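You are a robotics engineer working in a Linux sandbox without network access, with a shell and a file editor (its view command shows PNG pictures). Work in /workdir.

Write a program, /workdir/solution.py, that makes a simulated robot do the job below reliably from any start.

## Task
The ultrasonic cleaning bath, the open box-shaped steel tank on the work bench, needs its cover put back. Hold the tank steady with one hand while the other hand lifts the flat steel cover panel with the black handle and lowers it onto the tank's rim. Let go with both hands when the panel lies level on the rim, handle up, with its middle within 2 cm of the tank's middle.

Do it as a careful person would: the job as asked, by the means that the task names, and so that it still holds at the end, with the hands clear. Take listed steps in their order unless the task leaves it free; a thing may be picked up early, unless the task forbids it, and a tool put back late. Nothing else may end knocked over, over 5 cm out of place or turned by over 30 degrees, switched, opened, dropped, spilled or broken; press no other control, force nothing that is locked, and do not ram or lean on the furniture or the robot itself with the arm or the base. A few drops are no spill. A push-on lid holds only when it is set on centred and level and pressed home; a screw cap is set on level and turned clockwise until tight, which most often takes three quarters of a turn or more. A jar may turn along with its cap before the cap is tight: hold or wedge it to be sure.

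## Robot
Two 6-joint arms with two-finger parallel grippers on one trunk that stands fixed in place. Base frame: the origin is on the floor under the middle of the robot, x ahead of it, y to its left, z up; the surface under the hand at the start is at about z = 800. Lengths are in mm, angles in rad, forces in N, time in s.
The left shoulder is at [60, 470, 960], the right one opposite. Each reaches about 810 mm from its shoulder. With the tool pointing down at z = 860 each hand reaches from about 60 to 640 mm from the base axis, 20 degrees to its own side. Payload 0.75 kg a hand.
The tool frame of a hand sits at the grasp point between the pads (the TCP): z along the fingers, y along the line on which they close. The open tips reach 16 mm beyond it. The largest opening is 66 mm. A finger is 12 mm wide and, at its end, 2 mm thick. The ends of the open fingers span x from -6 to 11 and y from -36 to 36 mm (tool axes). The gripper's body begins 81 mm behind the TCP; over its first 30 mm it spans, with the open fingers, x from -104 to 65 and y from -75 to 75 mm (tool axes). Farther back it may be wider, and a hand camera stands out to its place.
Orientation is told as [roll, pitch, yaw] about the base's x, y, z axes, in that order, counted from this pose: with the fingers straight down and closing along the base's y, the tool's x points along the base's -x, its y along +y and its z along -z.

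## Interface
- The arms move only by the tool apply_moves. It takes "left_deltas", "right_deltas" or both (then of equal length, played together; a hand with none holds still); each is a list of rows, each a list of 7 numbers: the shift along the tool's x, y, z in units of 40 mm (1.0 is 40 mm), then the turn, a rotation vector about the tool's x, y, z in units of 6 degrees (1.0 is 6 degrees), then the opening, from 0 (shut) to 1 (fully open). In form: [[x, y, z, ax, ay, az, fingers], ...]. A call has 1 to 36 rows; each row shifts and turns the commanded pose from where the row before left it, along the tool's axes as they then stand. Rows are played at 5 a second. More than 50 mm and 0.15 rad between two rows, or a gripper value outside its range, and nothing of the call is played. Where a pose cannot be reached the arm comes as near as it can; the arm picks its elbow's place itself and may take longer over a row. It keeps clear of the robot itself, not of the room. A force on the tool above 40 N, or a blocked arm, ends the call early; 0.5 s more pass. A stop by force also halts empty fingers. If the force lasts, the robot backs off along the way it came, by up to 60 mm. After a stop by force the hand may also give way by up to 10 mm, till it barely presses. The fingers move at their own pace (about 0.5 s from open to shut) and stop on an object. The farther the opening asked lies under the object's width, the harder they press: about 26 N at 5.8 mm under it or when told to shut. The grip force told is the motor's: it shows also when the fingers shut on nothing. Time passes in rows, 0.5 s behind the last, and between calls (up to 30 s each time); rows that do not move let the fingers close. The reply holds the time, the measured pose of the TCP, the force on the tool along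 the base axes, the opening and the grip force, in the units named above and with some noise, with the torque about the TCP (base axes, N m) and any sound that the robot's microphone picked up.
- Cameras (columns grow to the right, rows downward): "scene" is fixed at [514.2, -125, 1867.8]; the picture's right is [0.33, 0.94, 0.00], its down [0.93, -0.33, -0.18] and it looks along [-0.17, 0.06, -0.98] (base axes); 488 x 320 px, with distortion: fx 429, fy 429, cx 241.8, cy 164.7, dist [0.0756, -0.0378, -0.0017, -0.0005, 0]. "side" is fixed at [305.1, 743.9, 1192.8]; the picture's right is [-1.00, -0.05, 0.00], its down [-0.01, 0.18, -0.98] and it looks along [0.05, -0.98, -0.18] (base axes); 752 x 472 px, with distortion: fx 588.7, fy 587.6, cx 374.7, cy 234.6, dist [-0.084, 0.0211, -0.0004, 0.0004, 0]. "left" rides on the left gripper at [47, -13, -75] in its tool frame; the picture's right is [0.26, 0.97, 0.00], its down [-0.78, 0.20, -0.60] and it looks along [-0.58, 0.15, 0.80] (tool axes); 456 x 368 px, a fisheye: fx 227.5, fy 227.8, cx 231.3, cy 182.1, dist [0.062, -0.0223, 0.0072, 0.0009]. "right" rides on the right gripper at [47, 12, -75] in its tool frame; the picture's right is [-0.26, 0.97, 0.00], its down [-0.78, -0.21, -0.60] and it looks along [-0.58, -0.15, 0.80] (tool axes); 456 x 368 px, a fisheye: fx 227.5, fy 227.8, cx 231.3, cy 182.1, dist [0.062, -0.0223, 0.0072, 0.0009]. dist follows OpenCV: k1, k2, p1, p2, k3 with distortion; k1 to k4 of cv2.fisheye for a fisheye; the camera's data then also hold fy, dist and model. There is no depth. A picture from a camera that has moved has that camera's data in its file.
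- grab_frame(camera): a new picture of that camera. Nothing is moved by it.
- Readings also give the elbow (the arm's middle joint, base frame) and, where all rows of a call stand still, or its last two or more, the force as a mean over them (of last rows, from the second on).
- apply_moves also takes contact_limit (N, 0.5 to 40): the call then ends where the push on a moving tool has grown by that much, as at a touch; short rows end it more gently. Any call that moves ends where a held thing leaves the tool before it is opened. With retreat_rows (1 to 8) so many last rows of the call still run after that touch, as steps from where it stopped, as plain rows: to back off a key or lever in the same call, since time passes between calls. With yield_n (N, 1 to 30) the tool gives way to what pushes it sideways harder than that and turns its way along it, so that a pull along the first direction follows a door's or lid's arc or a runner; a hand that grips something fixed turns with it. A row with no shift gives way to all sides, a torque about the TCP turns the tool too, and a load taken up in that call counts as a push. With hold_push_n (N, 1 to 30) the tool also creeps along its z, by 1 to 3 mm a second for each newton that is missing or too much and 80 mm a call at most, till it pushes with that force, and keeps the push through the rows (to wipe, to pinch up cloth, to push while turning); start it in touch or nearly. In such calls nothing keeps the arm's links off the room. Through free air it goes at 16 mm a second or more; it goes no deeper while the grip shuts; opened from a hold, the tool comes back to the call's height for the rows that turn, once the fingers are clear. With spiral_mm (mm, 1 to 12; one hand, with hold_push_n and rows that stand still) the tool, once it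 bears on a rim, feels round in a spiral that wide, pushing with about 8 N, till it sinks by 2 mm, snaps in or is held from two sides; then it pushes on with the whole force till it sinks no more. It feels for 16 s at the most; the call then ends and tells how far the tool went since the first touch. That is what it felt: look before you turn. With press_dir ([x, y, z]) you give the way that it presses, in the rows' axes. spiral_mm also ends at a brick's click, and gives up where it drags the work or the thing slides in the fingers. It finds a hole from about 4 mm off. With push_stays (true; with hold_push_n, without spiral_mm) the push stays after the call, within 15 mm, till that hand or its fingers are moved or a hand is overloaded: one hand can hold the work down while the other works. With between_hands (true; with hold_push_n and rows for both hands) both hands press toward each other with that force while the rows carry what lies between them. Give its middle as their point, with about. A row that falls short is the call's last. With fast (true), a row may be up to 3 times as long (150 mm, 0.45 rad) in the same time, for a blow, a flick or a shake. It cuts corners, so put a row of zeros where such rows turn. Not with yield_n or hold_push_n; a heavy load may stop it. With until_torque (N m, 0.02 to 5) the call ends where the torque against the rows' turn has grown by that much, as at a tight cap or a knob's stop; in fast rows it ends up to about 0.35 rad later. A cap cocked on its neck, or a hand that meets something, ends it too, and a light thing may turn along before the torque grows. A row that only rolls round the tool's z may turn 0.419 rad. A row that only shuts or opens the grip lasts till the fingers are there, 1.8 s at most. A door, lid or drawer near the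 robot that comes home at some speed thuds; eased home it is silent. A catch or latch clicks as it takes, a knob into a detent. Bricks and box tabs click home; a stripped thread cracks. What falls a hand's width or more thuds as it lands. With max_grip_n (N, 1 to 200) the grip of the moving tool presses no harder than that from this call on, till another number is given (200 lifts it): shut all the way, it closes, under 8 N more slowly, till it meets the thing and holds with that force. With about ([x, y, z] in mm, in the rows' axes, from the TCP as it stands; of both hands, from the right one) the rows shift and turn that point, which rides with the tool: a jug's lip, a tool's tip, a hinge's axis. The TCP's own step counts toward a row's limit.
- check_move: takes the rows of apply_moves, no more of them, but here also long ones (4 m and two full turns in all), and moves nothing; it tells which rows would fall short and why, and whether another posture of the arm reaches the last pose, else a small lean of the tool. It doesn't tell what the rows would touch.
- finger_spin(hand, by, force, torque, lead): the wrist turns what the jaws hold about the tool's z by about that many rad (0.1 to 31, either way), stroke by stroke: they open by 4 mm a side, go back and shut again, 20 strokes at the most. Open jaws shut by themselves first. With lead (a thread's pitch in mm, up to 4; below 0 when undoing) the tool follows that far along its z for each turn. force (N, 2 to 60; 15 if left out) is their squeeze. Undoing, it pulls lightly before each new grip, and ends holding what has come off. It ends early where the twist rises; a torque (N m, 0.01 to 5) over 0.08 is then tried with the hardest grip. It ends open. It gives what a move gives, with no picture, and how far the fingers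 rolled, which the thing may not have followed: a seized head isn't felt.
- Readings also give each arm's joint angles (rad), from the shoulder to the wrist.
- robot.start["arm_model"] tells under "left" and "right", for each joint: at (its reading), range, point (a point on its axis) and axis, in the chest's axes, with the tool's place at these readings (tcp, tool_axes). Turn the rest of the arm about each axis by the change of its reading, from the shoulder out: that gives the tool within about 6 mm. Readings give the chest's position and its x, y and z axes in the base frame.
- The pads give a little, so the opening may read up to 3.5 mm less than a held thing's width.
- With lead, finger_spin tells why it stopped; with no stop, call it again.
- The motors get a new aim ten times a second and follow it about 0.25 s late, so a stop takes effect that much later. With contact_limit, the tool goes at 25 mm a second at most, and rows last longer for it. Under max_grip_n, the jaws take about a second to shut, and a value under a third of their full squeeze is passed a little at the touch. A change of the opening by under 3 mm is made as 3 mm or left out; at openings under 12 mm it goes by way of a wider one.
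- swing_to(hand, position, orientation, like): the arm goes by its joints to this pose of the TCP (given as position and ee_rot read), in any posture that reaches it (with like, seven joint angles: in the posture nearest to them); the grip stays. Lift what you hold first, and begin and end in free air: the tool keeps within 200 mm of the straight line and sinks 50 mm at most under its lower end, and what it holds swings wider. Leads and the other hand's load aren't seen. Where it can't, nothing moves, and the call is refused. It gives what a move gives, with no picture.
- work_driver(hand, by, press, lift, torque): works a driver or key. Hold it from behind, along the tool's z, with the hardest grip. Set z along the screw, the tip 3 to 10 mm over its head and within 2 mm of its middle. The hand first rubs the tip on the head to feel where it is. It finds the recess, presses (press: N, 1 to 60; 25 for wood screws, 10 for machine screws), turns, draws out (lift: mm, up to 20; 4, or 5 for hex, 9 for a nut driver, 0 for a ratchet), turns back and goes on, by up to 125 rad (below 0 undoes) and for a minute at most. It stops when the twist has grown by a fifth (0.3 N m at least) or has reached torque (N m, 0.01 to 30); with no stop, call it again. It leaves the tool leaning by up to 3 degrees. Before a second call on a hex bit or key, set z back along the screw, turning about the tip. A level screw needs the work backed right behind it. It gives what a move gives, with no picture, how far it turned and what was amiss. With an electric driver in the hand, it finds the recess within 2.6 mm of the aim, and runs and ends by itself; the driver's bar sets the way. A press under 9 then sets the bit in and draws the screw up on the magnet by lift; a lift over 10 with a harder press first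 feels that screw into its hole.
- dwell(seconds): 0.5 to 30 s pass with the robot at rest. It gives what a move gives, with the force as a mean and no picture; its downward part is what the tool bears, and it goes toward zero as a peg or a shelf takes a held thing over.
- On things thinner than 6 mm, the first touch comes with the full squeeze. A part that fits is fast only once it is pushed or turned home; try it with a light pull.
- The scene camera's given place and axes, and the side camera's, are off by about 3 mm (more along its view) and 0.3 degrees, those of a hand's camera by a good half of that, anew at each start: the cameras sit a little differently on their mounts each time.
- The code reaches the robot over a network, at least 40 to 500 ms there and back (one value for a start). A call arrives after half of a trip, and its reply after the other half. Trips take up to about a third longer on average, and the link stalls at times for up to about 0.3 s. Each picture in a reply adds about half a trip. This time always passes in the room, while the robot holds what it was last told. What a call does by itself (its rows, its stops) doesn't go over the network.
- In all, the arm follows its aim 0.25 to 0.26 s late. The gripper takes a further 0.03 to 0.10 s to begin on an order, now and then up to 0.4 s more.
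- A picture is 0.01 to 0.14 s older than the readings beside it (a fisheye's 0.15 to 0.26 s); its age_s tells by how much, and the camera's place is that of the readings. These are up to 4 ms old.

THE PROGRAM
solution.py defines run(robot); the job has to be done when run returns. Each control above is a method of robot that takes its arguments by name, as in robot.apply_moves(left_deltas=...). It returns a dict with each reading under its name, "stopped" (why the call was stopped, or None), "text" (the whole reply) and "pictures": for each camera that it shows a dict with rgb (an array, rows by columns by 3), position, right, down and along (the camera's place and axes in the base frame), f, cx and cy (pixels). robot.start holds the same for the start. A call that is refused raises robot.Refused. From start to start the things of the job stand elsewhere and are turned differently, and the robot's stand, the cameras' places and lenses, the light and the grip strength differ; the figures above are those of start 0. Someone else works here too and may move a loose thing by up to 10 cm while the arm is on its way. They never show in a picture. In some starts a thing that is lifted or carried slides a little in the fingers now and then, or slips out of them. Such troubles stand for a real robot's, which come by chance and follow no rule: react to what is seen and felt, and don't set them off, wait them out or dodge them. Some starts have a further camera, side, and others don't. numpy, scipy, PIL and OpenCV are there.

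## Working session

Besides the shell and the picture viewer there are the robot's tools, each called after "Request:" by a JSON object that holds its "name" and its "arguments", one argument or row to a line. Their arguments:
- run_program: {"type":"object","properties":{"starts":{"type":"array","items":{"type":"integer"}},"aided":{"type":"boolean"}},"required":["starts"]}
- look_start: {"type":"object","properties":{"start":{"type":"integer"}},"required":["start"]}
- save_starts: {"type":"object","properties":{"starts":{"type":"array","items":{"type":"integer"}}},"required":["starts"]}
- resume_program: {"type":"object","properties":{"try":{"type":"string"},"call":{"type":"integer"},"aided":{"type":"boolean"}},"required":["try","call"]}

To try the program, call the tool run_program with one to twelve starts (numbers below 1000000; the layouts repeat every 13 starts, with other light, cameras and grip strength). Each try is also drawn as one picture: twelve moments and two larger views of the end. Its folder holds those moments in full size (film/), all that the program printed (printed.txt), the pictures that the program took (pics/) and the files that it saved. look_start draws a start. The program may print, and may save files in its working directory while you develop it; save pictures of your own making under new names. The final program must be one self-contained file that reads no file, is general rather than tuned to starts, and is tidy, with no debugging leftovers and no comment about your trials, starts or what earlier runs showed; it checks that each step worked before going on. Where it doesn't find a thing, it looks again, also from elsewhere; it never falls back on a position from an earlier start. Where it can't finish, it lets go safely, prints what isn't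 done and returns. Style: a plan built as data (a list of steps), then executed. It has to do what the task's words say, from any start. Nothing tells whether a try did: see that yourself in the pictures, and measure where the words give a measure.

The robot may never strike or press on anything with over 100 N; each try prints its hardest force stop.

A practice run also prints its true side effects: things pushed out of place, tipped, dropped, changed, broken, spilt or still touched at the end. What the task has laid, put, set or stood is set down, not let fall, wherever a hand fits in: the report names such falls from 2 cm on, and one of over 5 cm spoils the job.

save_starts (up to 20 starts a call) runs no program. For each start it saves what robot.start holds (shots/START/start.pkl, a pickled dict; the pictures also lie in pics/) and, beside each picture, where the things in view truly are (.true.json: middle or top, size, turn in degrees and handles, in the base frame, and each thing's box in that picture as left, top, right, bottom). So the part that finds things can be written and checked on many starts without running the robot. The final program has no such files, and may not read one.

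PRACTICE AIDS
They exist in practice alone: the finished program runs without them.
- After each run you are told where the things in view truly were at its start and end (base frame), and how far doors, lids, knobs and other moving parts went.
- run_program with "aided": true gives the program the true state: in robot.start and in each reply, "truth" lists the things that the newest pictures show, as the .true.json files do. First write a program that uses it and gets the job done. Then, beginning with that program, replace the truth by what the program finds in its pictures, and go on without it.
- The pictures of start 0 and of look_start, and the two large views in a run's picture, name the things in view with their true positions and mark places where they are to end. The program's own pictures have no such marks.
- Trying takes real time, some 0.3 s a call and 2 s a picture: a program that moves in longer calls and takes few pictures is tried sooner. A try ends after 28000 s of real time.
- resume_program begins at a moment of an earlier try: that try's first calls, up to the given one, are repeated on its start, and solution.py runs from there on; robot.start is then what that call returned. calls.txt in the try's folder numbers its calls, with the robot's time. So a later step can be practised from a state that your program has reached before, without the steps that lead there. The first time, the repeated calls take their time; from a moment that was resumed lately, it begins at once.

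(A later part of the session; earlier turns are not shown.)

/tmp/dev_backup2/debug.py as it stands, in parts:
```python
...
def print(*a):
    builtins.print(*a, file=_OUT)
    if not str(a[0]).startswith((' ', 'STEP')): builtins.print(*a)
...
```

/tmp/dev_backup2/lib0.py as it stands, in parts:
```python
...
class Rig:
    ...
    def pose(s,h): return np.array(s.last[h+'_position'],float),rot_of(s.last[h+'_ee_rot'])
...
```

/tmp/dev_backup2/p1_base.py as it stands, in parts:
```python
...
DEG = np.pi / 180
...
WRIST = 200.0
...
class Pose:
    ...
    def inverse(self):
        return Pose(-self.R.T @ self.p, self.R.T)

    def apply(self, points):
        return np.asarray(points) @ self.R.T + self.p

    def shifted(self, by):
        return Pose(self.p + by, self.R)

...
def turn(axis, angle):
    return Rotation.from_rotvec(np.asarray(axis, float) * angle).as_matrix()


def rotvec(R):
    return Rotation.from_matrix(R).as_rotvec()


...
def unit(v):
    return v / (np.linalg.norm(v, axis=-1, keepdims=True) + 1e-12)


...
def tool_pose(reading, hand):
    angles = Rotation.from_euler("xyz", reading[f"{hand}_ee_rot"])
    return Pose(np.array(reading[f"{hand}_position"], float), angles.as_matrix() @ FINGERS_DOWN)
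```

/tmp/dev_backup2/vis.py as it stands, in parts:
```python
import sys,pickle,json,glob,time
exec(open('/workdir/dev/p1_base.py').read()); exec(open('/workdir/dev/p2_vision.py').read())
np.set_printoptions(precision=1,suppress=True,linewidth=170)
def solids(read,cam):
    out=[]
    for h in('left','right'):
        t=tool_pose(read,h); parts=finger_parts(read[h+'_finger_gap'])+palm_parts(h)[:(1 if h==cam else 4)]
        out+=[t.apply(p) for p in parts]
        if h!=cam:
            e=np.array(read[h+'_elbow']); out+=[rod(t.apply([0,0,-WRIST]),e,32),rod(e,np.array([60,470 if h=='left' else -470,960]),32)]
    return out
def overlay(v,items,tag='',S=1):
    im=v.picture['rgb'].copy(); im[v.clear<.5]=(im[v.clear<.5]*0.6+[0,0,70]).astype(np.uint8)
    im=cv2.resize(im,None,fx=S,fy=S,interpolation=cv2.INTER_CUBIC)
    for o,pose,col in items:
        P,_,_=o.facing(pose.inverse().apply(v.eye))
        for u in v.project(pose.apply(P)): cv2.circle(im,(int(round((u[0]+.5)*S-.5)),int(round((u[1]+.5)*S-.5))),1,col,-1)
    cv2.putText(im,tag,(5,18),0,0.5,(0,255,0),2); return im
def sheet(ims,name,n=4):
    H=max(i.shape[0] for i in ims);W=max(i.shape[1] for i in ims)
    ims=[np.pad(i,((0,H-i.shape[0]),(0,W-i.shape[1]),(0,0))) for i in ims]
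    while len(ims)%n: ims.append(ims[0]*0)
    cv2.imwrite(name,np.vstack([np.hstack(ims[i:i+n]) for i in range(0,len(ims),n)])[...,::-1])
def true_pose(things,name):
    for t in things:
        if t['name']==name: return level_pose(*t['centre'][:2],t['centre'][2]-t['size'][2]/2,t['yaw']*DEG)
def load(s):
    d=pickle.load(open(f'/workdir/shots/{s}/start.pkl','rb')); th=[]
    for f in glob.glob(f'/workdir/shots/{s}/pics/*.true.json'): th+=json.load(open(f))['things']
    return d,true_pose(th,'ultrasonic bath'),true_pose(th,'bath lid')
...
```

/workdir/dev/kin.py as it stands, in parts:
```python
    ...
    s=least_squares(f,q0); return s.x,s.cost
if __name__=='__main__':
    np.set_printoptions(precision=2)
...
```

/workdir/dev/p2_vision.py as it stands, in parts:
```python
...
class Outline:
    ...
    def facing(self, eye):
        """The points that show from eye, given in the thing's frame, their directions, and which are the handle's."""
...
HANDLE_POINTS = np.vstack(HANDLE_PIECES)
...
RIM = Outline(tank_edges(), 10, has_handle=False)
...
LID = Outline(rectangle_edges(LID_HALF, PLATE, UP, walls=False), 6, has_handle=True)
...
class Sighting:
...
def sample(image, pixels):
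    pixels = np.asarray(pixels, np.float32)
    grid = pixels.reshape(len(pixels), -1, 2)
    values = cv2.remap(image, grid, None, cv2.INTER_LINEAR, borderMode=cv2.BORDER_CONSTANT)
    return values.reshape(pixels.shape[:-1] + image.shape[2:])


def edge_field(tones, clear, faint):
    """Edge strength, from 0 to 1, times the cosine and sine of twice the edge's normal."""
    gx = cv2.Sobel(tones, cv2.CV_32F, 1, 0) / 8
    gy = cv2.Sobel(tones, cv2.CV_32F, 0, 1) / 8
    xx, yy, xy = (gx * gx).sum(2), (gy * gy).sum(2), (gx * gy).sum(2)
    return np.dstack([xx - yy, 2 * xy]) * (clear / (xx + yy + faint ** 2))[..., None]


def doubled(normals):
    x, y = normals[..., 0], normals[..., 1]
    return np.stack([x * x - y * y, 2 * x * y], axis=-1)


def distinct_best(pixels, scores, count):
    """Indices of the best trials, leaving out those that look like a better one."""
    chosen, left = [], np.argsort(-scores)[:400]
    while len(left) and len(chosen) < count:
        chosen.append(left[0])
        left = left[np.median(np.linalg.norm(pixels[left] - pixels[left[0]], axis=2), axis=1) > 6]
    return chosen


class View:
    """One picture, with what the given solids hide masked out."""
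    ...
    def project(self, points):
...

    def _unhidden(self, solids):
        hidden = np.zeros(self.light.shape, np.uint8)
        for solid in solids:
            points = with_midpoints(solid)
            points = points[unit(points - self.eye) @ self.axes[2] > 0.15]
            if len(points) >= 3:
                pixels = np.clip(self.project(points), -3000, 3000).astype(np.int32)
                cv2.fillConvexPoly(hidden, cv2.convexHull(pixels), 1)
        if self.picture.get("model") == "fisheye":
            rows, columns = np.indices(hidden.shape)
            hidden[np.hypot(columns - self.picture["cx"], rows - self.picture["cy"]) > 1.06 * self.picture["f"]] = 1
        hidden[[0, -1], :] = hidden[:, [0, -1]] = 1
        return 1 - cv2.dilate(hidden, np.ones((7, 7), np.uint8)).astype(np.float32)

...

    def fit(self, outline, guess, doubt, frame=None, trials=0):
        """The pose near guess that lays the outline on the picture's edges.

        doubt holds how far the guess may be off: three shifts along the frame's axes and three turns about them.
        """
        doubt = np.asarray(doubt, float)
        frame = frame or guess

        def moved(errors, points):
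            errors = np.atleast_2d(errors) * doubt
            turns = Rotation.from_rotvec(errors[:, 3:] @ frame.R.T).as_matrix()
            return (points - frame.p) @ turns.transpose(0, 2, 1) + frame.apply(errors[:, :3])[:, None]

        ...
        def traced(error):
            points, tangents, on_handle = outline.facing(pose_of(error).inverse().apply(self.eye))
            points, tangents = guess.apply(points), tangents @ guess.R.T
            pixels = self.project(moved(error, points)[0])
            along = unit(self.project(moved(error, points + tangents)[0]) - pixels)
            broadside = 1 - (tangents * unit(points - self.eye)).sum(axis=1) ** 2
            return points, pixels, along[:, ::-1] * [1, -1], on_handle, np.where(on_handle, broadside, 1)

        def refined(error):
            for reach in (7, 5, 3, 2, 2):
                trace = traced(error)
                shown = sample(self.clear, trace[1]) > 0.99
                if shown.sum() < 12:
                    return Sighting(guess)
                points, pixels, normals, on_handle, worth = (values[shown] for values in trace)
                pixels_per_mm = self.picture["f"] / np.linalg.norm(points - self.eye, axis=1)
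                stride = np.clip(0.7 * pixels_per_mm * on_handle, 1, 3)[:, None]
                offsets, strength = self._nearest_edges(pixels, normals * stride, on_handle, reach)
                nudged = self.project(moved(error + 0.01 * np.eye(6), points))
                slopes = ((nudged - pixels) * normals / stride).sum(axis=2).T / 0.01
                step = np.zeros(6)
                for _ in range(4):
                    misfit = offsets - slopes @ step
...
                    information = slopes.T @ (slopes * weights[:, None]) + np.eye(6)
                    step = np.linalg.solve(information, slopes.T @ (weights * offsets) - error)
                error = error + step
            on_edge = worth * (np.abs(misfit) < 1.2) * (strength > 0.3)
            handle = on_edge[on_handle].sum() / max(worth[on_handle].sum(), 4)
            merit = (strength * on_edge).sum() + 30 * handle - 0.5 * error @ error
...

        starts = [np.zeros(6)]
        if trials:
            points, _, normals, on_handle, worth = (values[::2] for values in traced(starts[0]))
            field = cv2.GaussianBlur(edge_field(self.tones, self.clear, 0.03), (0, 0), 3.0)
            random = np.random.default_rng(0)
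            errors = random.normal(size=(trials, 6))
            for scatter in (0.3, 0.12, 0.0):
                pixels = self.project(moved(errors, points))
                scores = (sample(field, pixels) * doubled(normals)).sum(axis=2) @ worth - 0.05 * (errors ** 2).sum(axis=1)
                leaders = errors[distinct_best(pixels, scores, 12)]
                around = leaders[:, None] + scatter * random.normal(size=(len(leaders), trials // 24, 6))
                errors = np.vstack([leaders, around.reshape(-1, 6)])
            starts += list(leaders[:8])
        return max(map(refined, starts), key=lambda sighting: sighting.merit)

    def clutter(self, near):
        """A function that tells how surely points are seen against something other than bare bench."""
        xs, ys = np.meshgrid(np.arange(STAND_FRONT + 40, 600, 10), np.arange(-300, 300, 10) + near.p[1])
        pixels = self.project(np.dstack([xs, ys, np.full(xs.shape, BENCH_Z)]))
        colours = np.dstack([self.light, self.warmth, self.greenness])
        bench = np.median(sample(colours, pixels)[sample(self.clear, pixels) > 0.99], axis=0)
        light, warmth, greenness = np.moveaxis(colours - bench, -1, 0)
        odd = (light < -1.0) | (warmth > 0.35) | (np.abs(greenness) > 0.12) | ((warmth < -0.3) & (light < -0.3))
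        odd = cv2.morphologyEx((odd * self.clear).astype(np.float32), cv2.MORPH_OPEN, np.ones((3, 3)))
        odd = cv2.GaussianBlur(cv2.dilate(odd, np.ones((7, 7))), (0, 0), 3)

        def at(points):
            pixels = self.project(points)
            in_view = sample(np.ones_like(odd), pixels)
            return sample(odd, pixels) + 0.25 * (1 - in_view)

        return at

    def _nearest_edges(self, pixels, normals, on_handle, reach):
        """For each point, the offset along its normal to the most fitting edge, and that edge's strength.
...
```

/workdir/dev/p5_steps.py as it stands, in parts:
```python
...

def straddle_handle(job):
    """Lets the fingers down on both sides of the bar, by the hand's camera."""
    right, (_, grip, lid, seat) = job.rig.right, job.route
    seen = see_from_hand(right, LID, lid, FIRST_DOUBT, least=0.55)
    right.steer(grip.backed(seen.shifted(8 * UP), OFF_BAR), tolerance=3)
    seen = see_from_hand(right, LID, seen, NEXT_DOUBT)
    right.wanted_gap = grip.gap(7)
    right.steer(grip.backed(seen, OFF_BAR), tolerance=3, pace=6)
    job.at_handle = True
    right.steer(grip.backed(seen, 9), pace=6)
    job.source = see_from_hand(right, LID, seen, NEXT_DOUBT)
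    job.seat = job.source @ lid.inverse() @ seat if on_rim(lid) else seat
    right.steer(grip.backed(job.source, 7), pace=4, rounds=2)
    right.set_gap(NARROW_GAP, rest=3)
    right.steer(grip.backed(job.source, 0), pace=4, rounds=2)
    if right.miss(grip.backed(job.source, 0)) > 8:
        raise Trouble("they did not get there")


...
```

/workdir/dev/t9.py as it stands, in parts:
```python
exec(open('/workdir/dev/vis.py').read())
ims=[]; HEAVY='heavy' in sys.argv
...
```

View /workdir/pics/m.png

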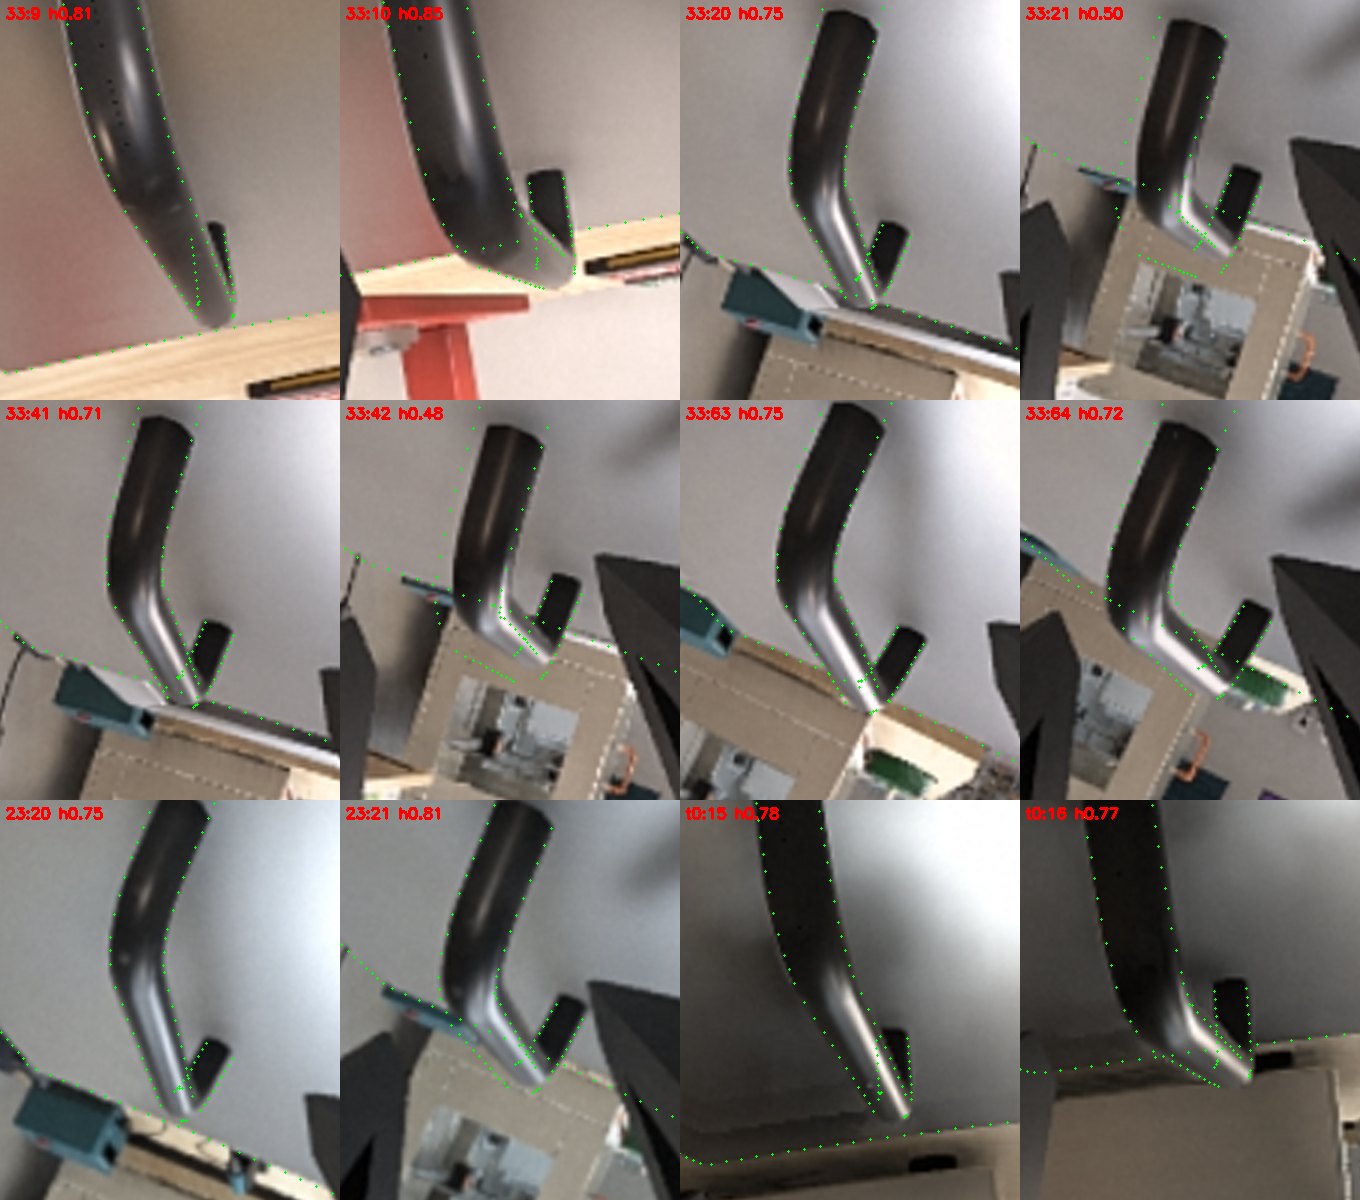

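```bash
cd /workdir && python - <<'E'
p='/workdir/dev/p2_vision.py'; s=open(p).read()
a=s.index("        starts = [np.zeros(6)]\n"); b=s.index("        return max(map(refined, starts)")
s=s[:a]+'''        starts = [np.zeros(6)]
        if trials:
            points, _, normals, on_handle, worth = (values[::2] for values in traced(starts[0]))
            field = cv2.GaussianBlur(edge_field(self.tones, self.clear, 0.03), (0, 0), 3.0)
            matt = cv2.GaussianBlur(self.matt, (0, 0), 2.0)
            outward = (normals * np.maximum(1.5 * self.scale(points), 2)[:, None])[on_handle]
            random = np.random.default_rng(0)
            errors = random.normal(size=(trials, 6))
            for scatter in (0.3, 0.12, 0.0):
                pixels = self.project(moved(errors, points))
                fitness = (sample(field, pixels) * doubled(normals)).sum(axis=2)
                if on_handle.any():
                    flanks = pixels[:, on_handle]
                    contrast = sample(matt, flanks + outward) - sample(matt, flanks - outward)
                    fitness[:, on_handle] = 0.6 * np.tanh(contrast / 0.7) * sample(self.clear, flanks)
                leaders = errors[distinct_best(pixels, fitness @ worth - 0.05 * (errors ** 2).sum(axis=1), 12)]
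                around = leaders[:, None] + scatter * random.normal(size=(len(leaders), trials // 24, 6))
                errors = np.vstack([leaders, around.reshape(-1, 6)])
            starts += list(leaders[:8])
'''+s[b:]
s=s.replace('''                pixels_per_mm = self.picture["f"] / np.linalg.norm(points - self.eye, axis=1)
                stride = np.clip(0.7 * pixels_per_mm * on_handle, 1, 3)[:, None]
''','''                stride = np.clip(0.7 * self.scale(points) * on_handle, 1, 3)[:, None]
''')
s=s.replace('''    def _unhidden(self, solids):''','''    def scale(self, points):
        """Pixels per mm at the points."""
        return self.picture["f"] / np.linalg.norm(points - self.eye, axis=-1)

    def _unhidden(self, solids):''')
open(p,'w').write(s)
E
cat > dev/t10.py <<'E'
exec(open('/workdir/dev/vis.py').read())
from multiprocessing import Pool
FIRST=(9,9,8,.05,.05,.05); NEXT=(4,4,3,.015,.015,.015)
def crop(v,s,tag):
    v.clear[:]=1; im=overlay(v,[(LID,s.pose,(0,255,0))],'',S=2)
    c=v.project(s.pose.apply(HANDLE_POINTS)).mean(0)*2
    u=np.clip(c.astype(int),[110,130],np.array(im.shape[1::-1])-[110,130]); im=im[u[1]-130:u[1]+130,u[0]-110:u[0]+110].copy()
    cv2.putText(im,f"{tag} h{s.handle:.2f}",(5,18),0,0.5,(255,0,0),2); return im
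def one(path):
    L=pickle.load(open(path,'rb')); out=[]; prev=None; line=''; ims=[]; name=path.split('/')[-2].replace('_start','s')[1:]; lastp=None
    for i,e in enumerate(L):
        if e['tag']!='straddle_handle' or e['cam']!='right':
            if line: out.append(line); line=''
            prev=None; continue
        f=e['fits'][0]; tp=tool_pose(e['read'],'right')
        if prev is not None and np.allclose(tp.p,lastp,atol=0.6): continue
        lastp=tp.p
        v=View(e['pic'],solids(e['read'],e['cam'])); fr=Pose(tp.apply([0,0,-WRIST/2]),np.eye(3))
        guess=prev or Pose(*f['guess']); s=v.fit(LID,guess,NEXT if prev else FIRST,fr,4000)
        if not prev: line=f"{name}:{i} z{guess.p[2]:.0f}"
        d=guess.inverse().apply(s.pose.p); line+=f" | m{s.match:.2f} h{s.handle:.2f}"+(f" d{d.round().astype(int)}" if prev else '')
        prev=s.pose
        if s.handle<0.6 or s.match<0.55 or f'{name}:{i}' in sys.argv: ims.append(crop(v,s,f'{name}:{i}'))
    return out,ims
if __name__=='__main__':
    P=sorted(sum((glob.glob(f'/workdir/runs/{a}_*/log.pkl') for a in sys.argv[1:] if ':' not in a),[])); ims=[]
    for o,m in Pool(4).map(one,P): print(*o,sep='\n'); ims+=m
    if ims: sheet(ims[:18],'/workdir/pics/m.png',min(6,len(ims)))
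E
nproc; python dev/t10.py 010 011 11s33:21 11s33:42
```

```text
2
10s0:8 z800 | m0.97 h0.89 | m0.31 h0.08 d[ -3 -11   3]
10s0:14 z800 | m0.96 h0.69 | m0.92 h0.76 d[-1 -1  0] | m0.85 h0.77 d[ 0 -1  0]
10s11:8 z800 | m0.82 h0.35 | m0.56 h0.90 d[-6 -3 -1] | m0.69 h0.93 d[-1 -1  0]
10s11:19 z980 | m0.78 h0.82 | m0.81 h0.86 d[-2  0 -3] | m0.82 h0.87 d[-1 -1  0]
10s7:8 z800 | m0.94 h0.85 | m0.94 h0.89 d[-1  3  0] | m0.92 h0.91 d[-2  2  0]
10s7:20 z980 | m0.77 h0.78 | m0.64 h0.77 d[4 3 1] | m0.52 h0.78 d[3 1 1]
10s9:8 z800 | m0.97 h0.80 | m0.84 h0.89 d[2 0 2] | m0.79 h0.69 d[0 0 1]
10s9:20 z980 | m0.68 h0.77 | m0.69 h0.85 d[-1 -1 -3] | m0.62 h0.88 d[ 0 -1  1]
11s16:8 z800 | m0.93 h0.60 | m0.91 h0.87 d[-1 -1 -1] | m0.93 h0.90 d[-2  0  0]
11s16:19 z980 | m0.93 h0.83 | m0.81 h0.89 d[0 1 1] | m0.86 h0.87 d[-1  1  0]
11s21:8 z800 | m0.99 h0.98 | m0.40 h0.09 d[1 4 0]
11s21:14 z800 | m1.00 h0.99 | m0.95 h0.86 d[-3  0  0] | m0.93 h0.85 d[-1  0  0]
11s22:8 z800 | m0.92 h0.26 | m0.93 h0.89 d[2 0 2] | m0.83 h0.86 d[ 0 -1  1]
11s22:20 z980 | m0.71 h0.78 | m0.71 h0.86 d[-1 -2 -2] | m0.88 h0.86 d[ 0 -1 -1]
11s23:8 z800 | m0.88 h0.70 | m0.84 h0.67 d[-2  2 -1] | m0.89 h0.80 d[-2  1 -1]
11s23:19 z980 | m0.79 h0.77 | m0.68 h0.66 d[3 4 0] | m0.69 h0.61 d[ 1  1 -2]
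11s23:26 z980 | m0.70 h0.77 | m0.66 h0.57 d[4 4 1] | m0.61 h0.61 d[ 1  1 -2]
11s26:8 z800 | m0.97 h0.91 | m0.96 h0.90 d[-1 -1  0] | m0.95 h0.89 d[-1  0  0]
11s26:19 z980 | m0.82 h0.76 | m0.95 h0.88 d[ 0  0 -2] | m0.80 h0.90 d[1 0 0]
11s30:8 z800 | m0.93 h0.72 | m0.97 h0.92 d[-1  0  0] | m0.92 h0.91 d[-1  0  0]
11s31:8 z800 | m0.96 h0.84 | m0.95 h0.85 d[-3  2  0] | m0.94 h0.88 d[-2  1  0]
11s31:19 z980 | m0.89 h0.81 | m0.92 h0.88 d[2 2 0] | m0.90 h0.91 d[0 2 0]
11s33:8 z800 | m0.95 h0.92 | m0.93 h0.81 d[-3  4  1] | m0.84 h0.85 d[-2  2  0]
11s33:19 z980 | m0.65 h0.56 | m0.49 h0.61 d[3 2 0] | m0.47 h0.72 d[ 2  2 -2]
11s33:26 z980 | m0.72 h0.58 | m0.47 h0.60 d[3 4 0] | m0.49 h0.72 d[ 1  0 -3]
11s33:33 z980 | m0.68 h0.68 | m0.62 h0.42 d[3 6 2] | m0.62 h0.41 d[ 0  1 -1]
11s33:40 z980 | m0.66 h0.56 | m0.44 h0.60 d[4 4 0] | m0.50 h0.74 d[ 2  0 -2]
11s33:52 z980 | m0.65 h0.56
11s33:57 z980 | m0.53 h0.57
11s33:62 z980 | m0.53 h0.54 | m0.45 h0.46 d[ 2  6 -3] | m0.42 h0.47 d[ 0  1 -2]
```

View /workdir/pics/m.png

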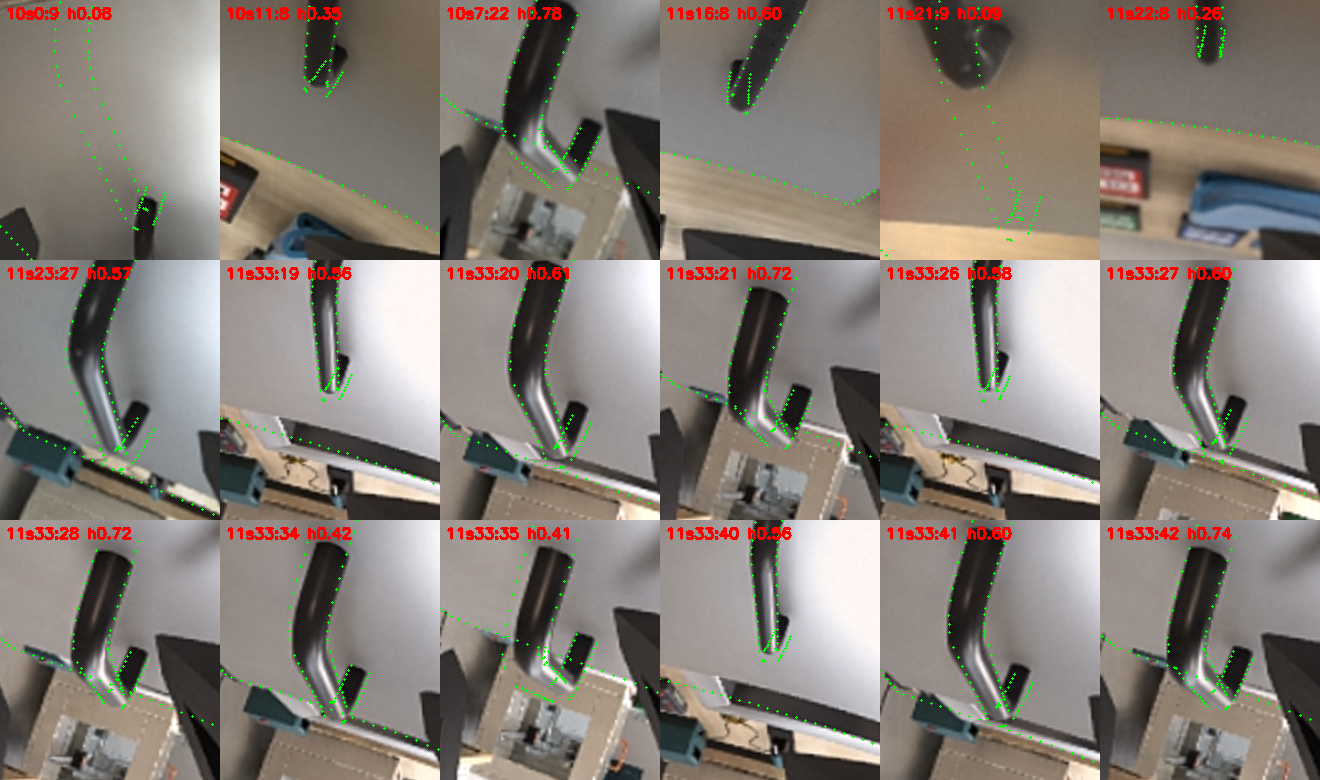

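```bash
cd /workdir && cat > dev/t11.py <<'E'
exec(open('/workdir/dev/vis.py').read())
ims=[]
for a in sys.argv[1:]:
  run,idx=a.split(':'); L=pickle.load(open(glob.glob(f'/workdir/runs/{run}/log.pkl')[0],'rb'))
  for i in map(int,idx.split(',')):
    e=L[i]; v=View(e['pic'],solids(e['read'],e['cam'])); f=e['fits'][0]; guess=Pose(*f['guess'])
    fr=Pose(tool_pose(e['read'],'right').apply([0,0,-WRIST/2]),np.eye(3))
    for doubt,tr in (((9,9,8,.05,.05,.05),4000),((12,12,10,.07,.07,.07),60000)):
      s=v.fit(LID,guess,doubt,fr,tr); D=s.pose@guess.inverse()
      print(run,i,'shift at flex',D.apply(fr.p)-fr.p,'rot',rotvec(D.R)/DEG,f"m{s.match:.2f} h{s.handle:.2f} M{s.merit:.0f}")
      im=overlay(v,[(LID,s.pose,(0,255,0)),(RIM,D@true_pose(e['truth'],'ultrasonic bath').shifted(guess.p-true_pose(e['truth'],'bath lid').p),(255,0,0))],f'{i}',S=2)[:330,240:912]; ims.append(im)
sheet(ims,'/workdir/pics/m.png',2)
E
python dev/t11.py 011_start33:19,52 011_start23:19
```

```text
011_start33 19 shift at flex [ 1.8 -0.3 -8.3] rot [-0.1  0.1  4.1] m0.65 h0.56 M63Traceback (most recent call last):
  File "/workdir/dev/t11.py", line 9, in <module>
    s=v.fit(LID,guess,doubt,fr,tr); D=s.pose@guess.inverse()
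  File "<string>", line 252, in fit
  File "<string>", line 73, in sample
cv2.error: OpenCV(4.12.0) /io/opencv/modules/imgproc/src/imgwarp.cpp:1713: error: (-215:Assertion failed) dst.cols < SHRT_MAX && dst.rows < SHRT_MAX && src.cols < SHRT_MAX && src.rows < SHRT_MAX in function 'remap'
```

View /workdir/pics/m.png

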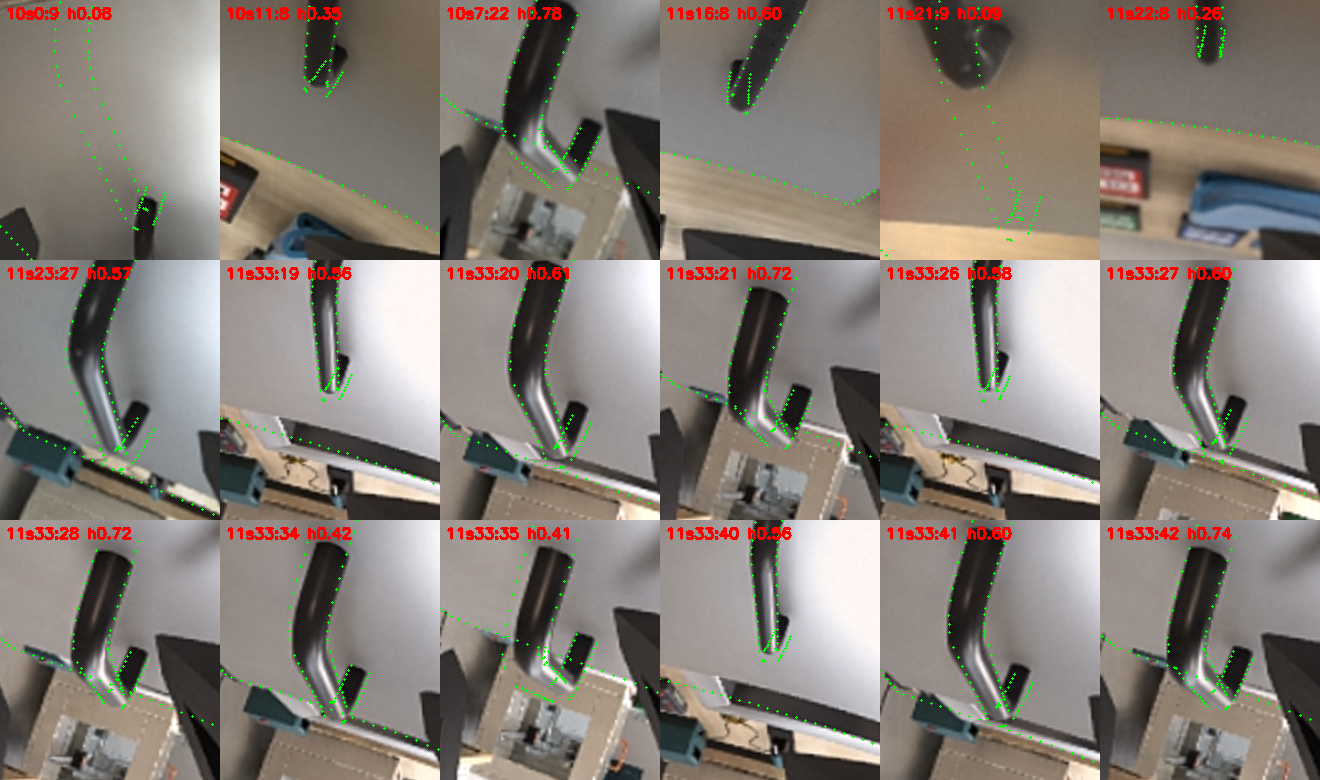

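```bash
cd /workdir && sed -i 's/60000/30000/' dev/t11.py && python dev/t11.py 011_start33:19,52 011_start23:19
```

```text
011_start33 19 shift at flex [ 1.8 -0.3 -8.3] rot [-0.1  0.1  4.1] m0.65 h0.56 M63
011_start33 19 shift at flex [-6.7 -0.3 -0.8] rot [-3.8 -1.7  2.4] m0.68 h0.73 M72
011_start33 52 shift at flex [-6.6 -0.2 -3.9] rot [ 0.5 -1.  -0.6] m0.65 h0.56 M61
011_start33 52 shift at flex [-7.8 -0.  -7.6] rot [ 1.  -1.8 -0.4] m0.64 h0.61 M62
011_start23 19 shift at flex [-10.9   5.8   1.4] rot [-1.2 -0.4  1.4] m0.79 h0.77 M78
011_start23 19 shift at flex [-15.3   6.6  -3.1] rot [-0.4 -1.2 -0.8] m0.63 h0.78 M69
```

View /workdir/pics/m.png

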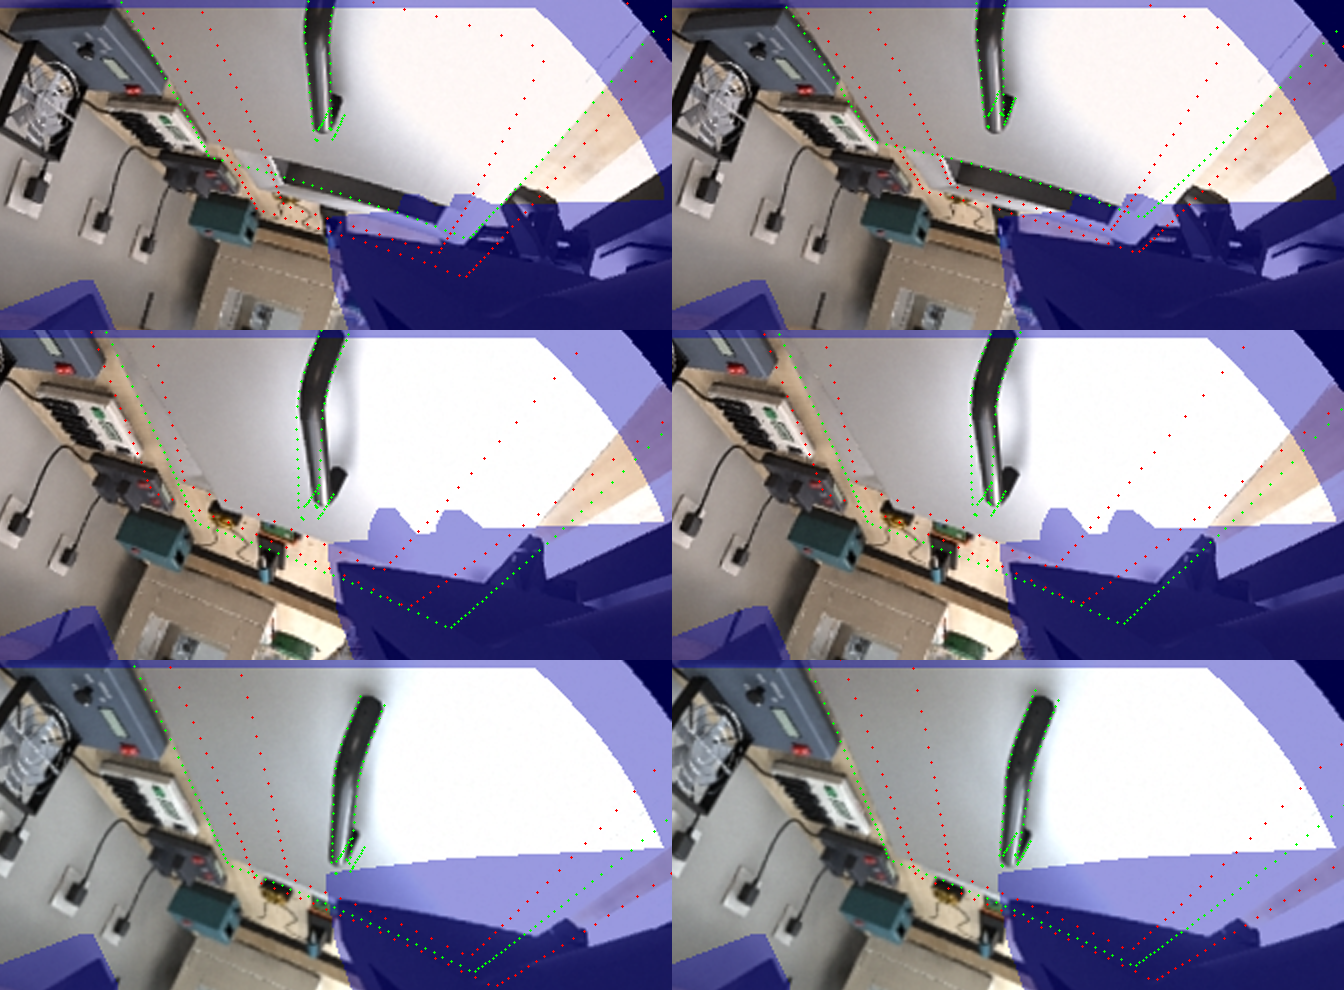

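```bash
cd /workdir && python - <<'E'
p='/workdir/dev/p2_vision.py'; s=open(p).read()
a=s.index("    def fit(self, outline"); b=s.index("    def clutter(self")
s=s[:a]+'''    def fit(self, outline, guess, doubt, frame=None, widely=False):
        """The pose near guess that lays the outline on the picture's edges.

        doubt holds how far the guess may be off: three shifts along the frame's axes and three turns about them.
        """
        doubt = np.asarray(doubt, float)
        frame = frame or guess
        edges = edge_field(self.tones, self.clear, 0.03)
        busy = cv2.GaussianBlur(np.linalg.norm(edges, axis=2), (0, 0), 1.5)

        def moved(errors, points):
            errors = np.atleast_2d(errors) * doubt
            turns = Rotation.from_rotvec(errors[:, 3:] @ frame.R.T).as_matrix()
            return (points - frame.p) @ turns.transpose(0, 2, 1) + frame.apply(errors[:, :3])[:, None]

        def pose_of(error):
            return Pose(moved(error, guess.p[None])[0, 0], turn(frame.R @ (error * doubt)[3:], 1) @ guess.R)

        def traced(error):
            points, tangents, on_handle = outline.facing(pose_of(error).inverse().apply(self.eye))
            points, tangents = guess.apply(points), tangents @ guess.R.T
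            pixels = self.project(moved(error, points)[0])
            along = unit(self.project(moved(error, points + tangents)[0]) - pixels)
            broadside = 1 - (tangents * unit(points - self.eye)).sum(axis=1) ** 2
            return points, pixels, along[:, ::-1] * [1, -1], on_handle, np.where(on_handle, broadside, 1)

        def roughness(pixels, normals, on_handle):
            """How much shows just within the cover's edge, where its face is plain."""
            within = sum(sample(busy, pixels + depth * normals) for depth in (5, 10)) / 2
            return within * ~on_handle * outline.has_handle

        def likely_errors():
            points, _, normals, on_handle, worth = (values[::2] for values in traced(np.zeros(6)))
            field, matt = cv2.GaussianBlur(edges, (0, 0), 3.0), cv2.GaussianBlur(self.matt, (0, 0), 2.0)
            outward = normals * np.maximum(1.5 * self.scale(points), 2)[:, None]
            random = np.random.default_rng(0)
            errors = 1.2 * random.normal(size=(12000, 6))
            for scatter in (0.5, 0.3, 0.15, 0.07):
                pixels = self.project(moved(errors, points))
                along_edges = (sample(field, pixels) * doubled(normals)).sum(axis=2)
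                contrast = np.tanh((sample(matt, pixels + outward) - sample(matt, pixels - outward)) / 0.7)
                fitness = np.where(on_handle, 0.6 * contrast * sample(self.clear, pixels),
                                   along_edges - 0.5 * roughness(pixels, normals, on_handle))
                leaders = errors[distinct_best(pixels, fitness @ worth - 0.05 * (errors ** 2).sum(axis=1), 24)]
                around = leaders[:, None] + scatter * random.normal(size=(len(leaders), 200, 6))
                errors = np.vstack([leaders, around.reshape(-1, 6)])
            return list(leaders[:16])

        def refined(error):
            for reach in (7, 5, 3, 2, 2):
                trace = traced(error)
                shown = sample(self.clear, trace[1]) > 0.99
                if shown.sum() < 12:
                    return Sighting(guess)
                points, pixels, normals, on_handle, worth = (values[shown] for values in trace)
                stride = np.clip(0.7 * self.scale(points) * on_handle, 1, 3)[:, None]
                offsets, strength = self._nearest_edges(pixels, normals * stride, on_handle, reach)
                nudged = self.project(moved(error + 0.01 * np.eye(6), points))
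                slopes = ((nudged - pixels) * normals / stride).sum(axis=2).T / 0.01
                step = np.zeros(6)
                for _ in range(4):
                    misfit = offsets - slopes @ step
                    weights = (0.3 + 0.5 * on_handle) * worth * strength / (1 + (misfit / (0.3 * reach)) ** 2) ** 2
                    information = slopes.T @ (slopes * weights[:, None]) + np.eye(6)
                    step = np.linalg.solve(information, slopes.T @ (weights * offsets) - error)
                error = error + step
            on_edge = worth * (np.abs(misfit) < 1.2) * (strength > 0.3)
            handle = on_edge[on_handle].sum() / max(worth[on_handle].sum(), 4)
            merit = (strength * on_edge - roughness(pixels, normals, on_handle)).sum() + 30 * handle - 0.5 * error @ error
            return Sighting(pose_of(error), len(points), on_edge.sum() / worth.sum(), handle, merit)

        starts = [np.zeros(6)] + (likely_errors() if widely else [])
        return max(map(refined, starts), key=lambda sighting: sighting.merit)

'''+s[b:]
s=s.replace("np.argsort(-scores)[:400]","np.argsort(-scores)[:1500]")
open(p,'w').write(s)
E
sed -i 's/for doubt,tr in (((9,9,8,.05,.05,.05),4000),((12,12,10,.07,.07,.07),30000))/for doubt,tr in (((9,9,8,.05,.05,.05),4000),((9,9,8,.07,.07,.07),30000))/' dev/t11.py; time python dev/t11.py 011_start33:19,52 011_start23:19
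```

```text
011_start33 19 shift at flex [-2.1  2.1 -1.1] rot [-3.6 -0.2  2.8] m0.66 h0.66 M66
011_start33 19 shift at flex [-2.5  4.7  0.1] rot [-4.3 -0.7  3.4] m0.72 h0.62 M71
011_start33 52 shift at flex [ -0.7  15.1 -10.5] rot [-2.8 -1.3  2.3] m0.75 h0.89 M77
011_start33 52 shift at flex [-3.3 16.5 -9.3] rot [-3.4 -2.4  2.4] m0.87 h0.89 M83
011_start23 19 shift at flex [-10.9   5.8   1.5] rot [-1.2 -0.4  1.4] m0.80 h0.77 M73
011_start23 19 shift at flex [-11.5   6.7   1.8] rot [-1.5 -0.8  1.6] m0.80 h0.80 M75
real	0m3.521s
user	0m5.868s
sys	0m0.240s
```

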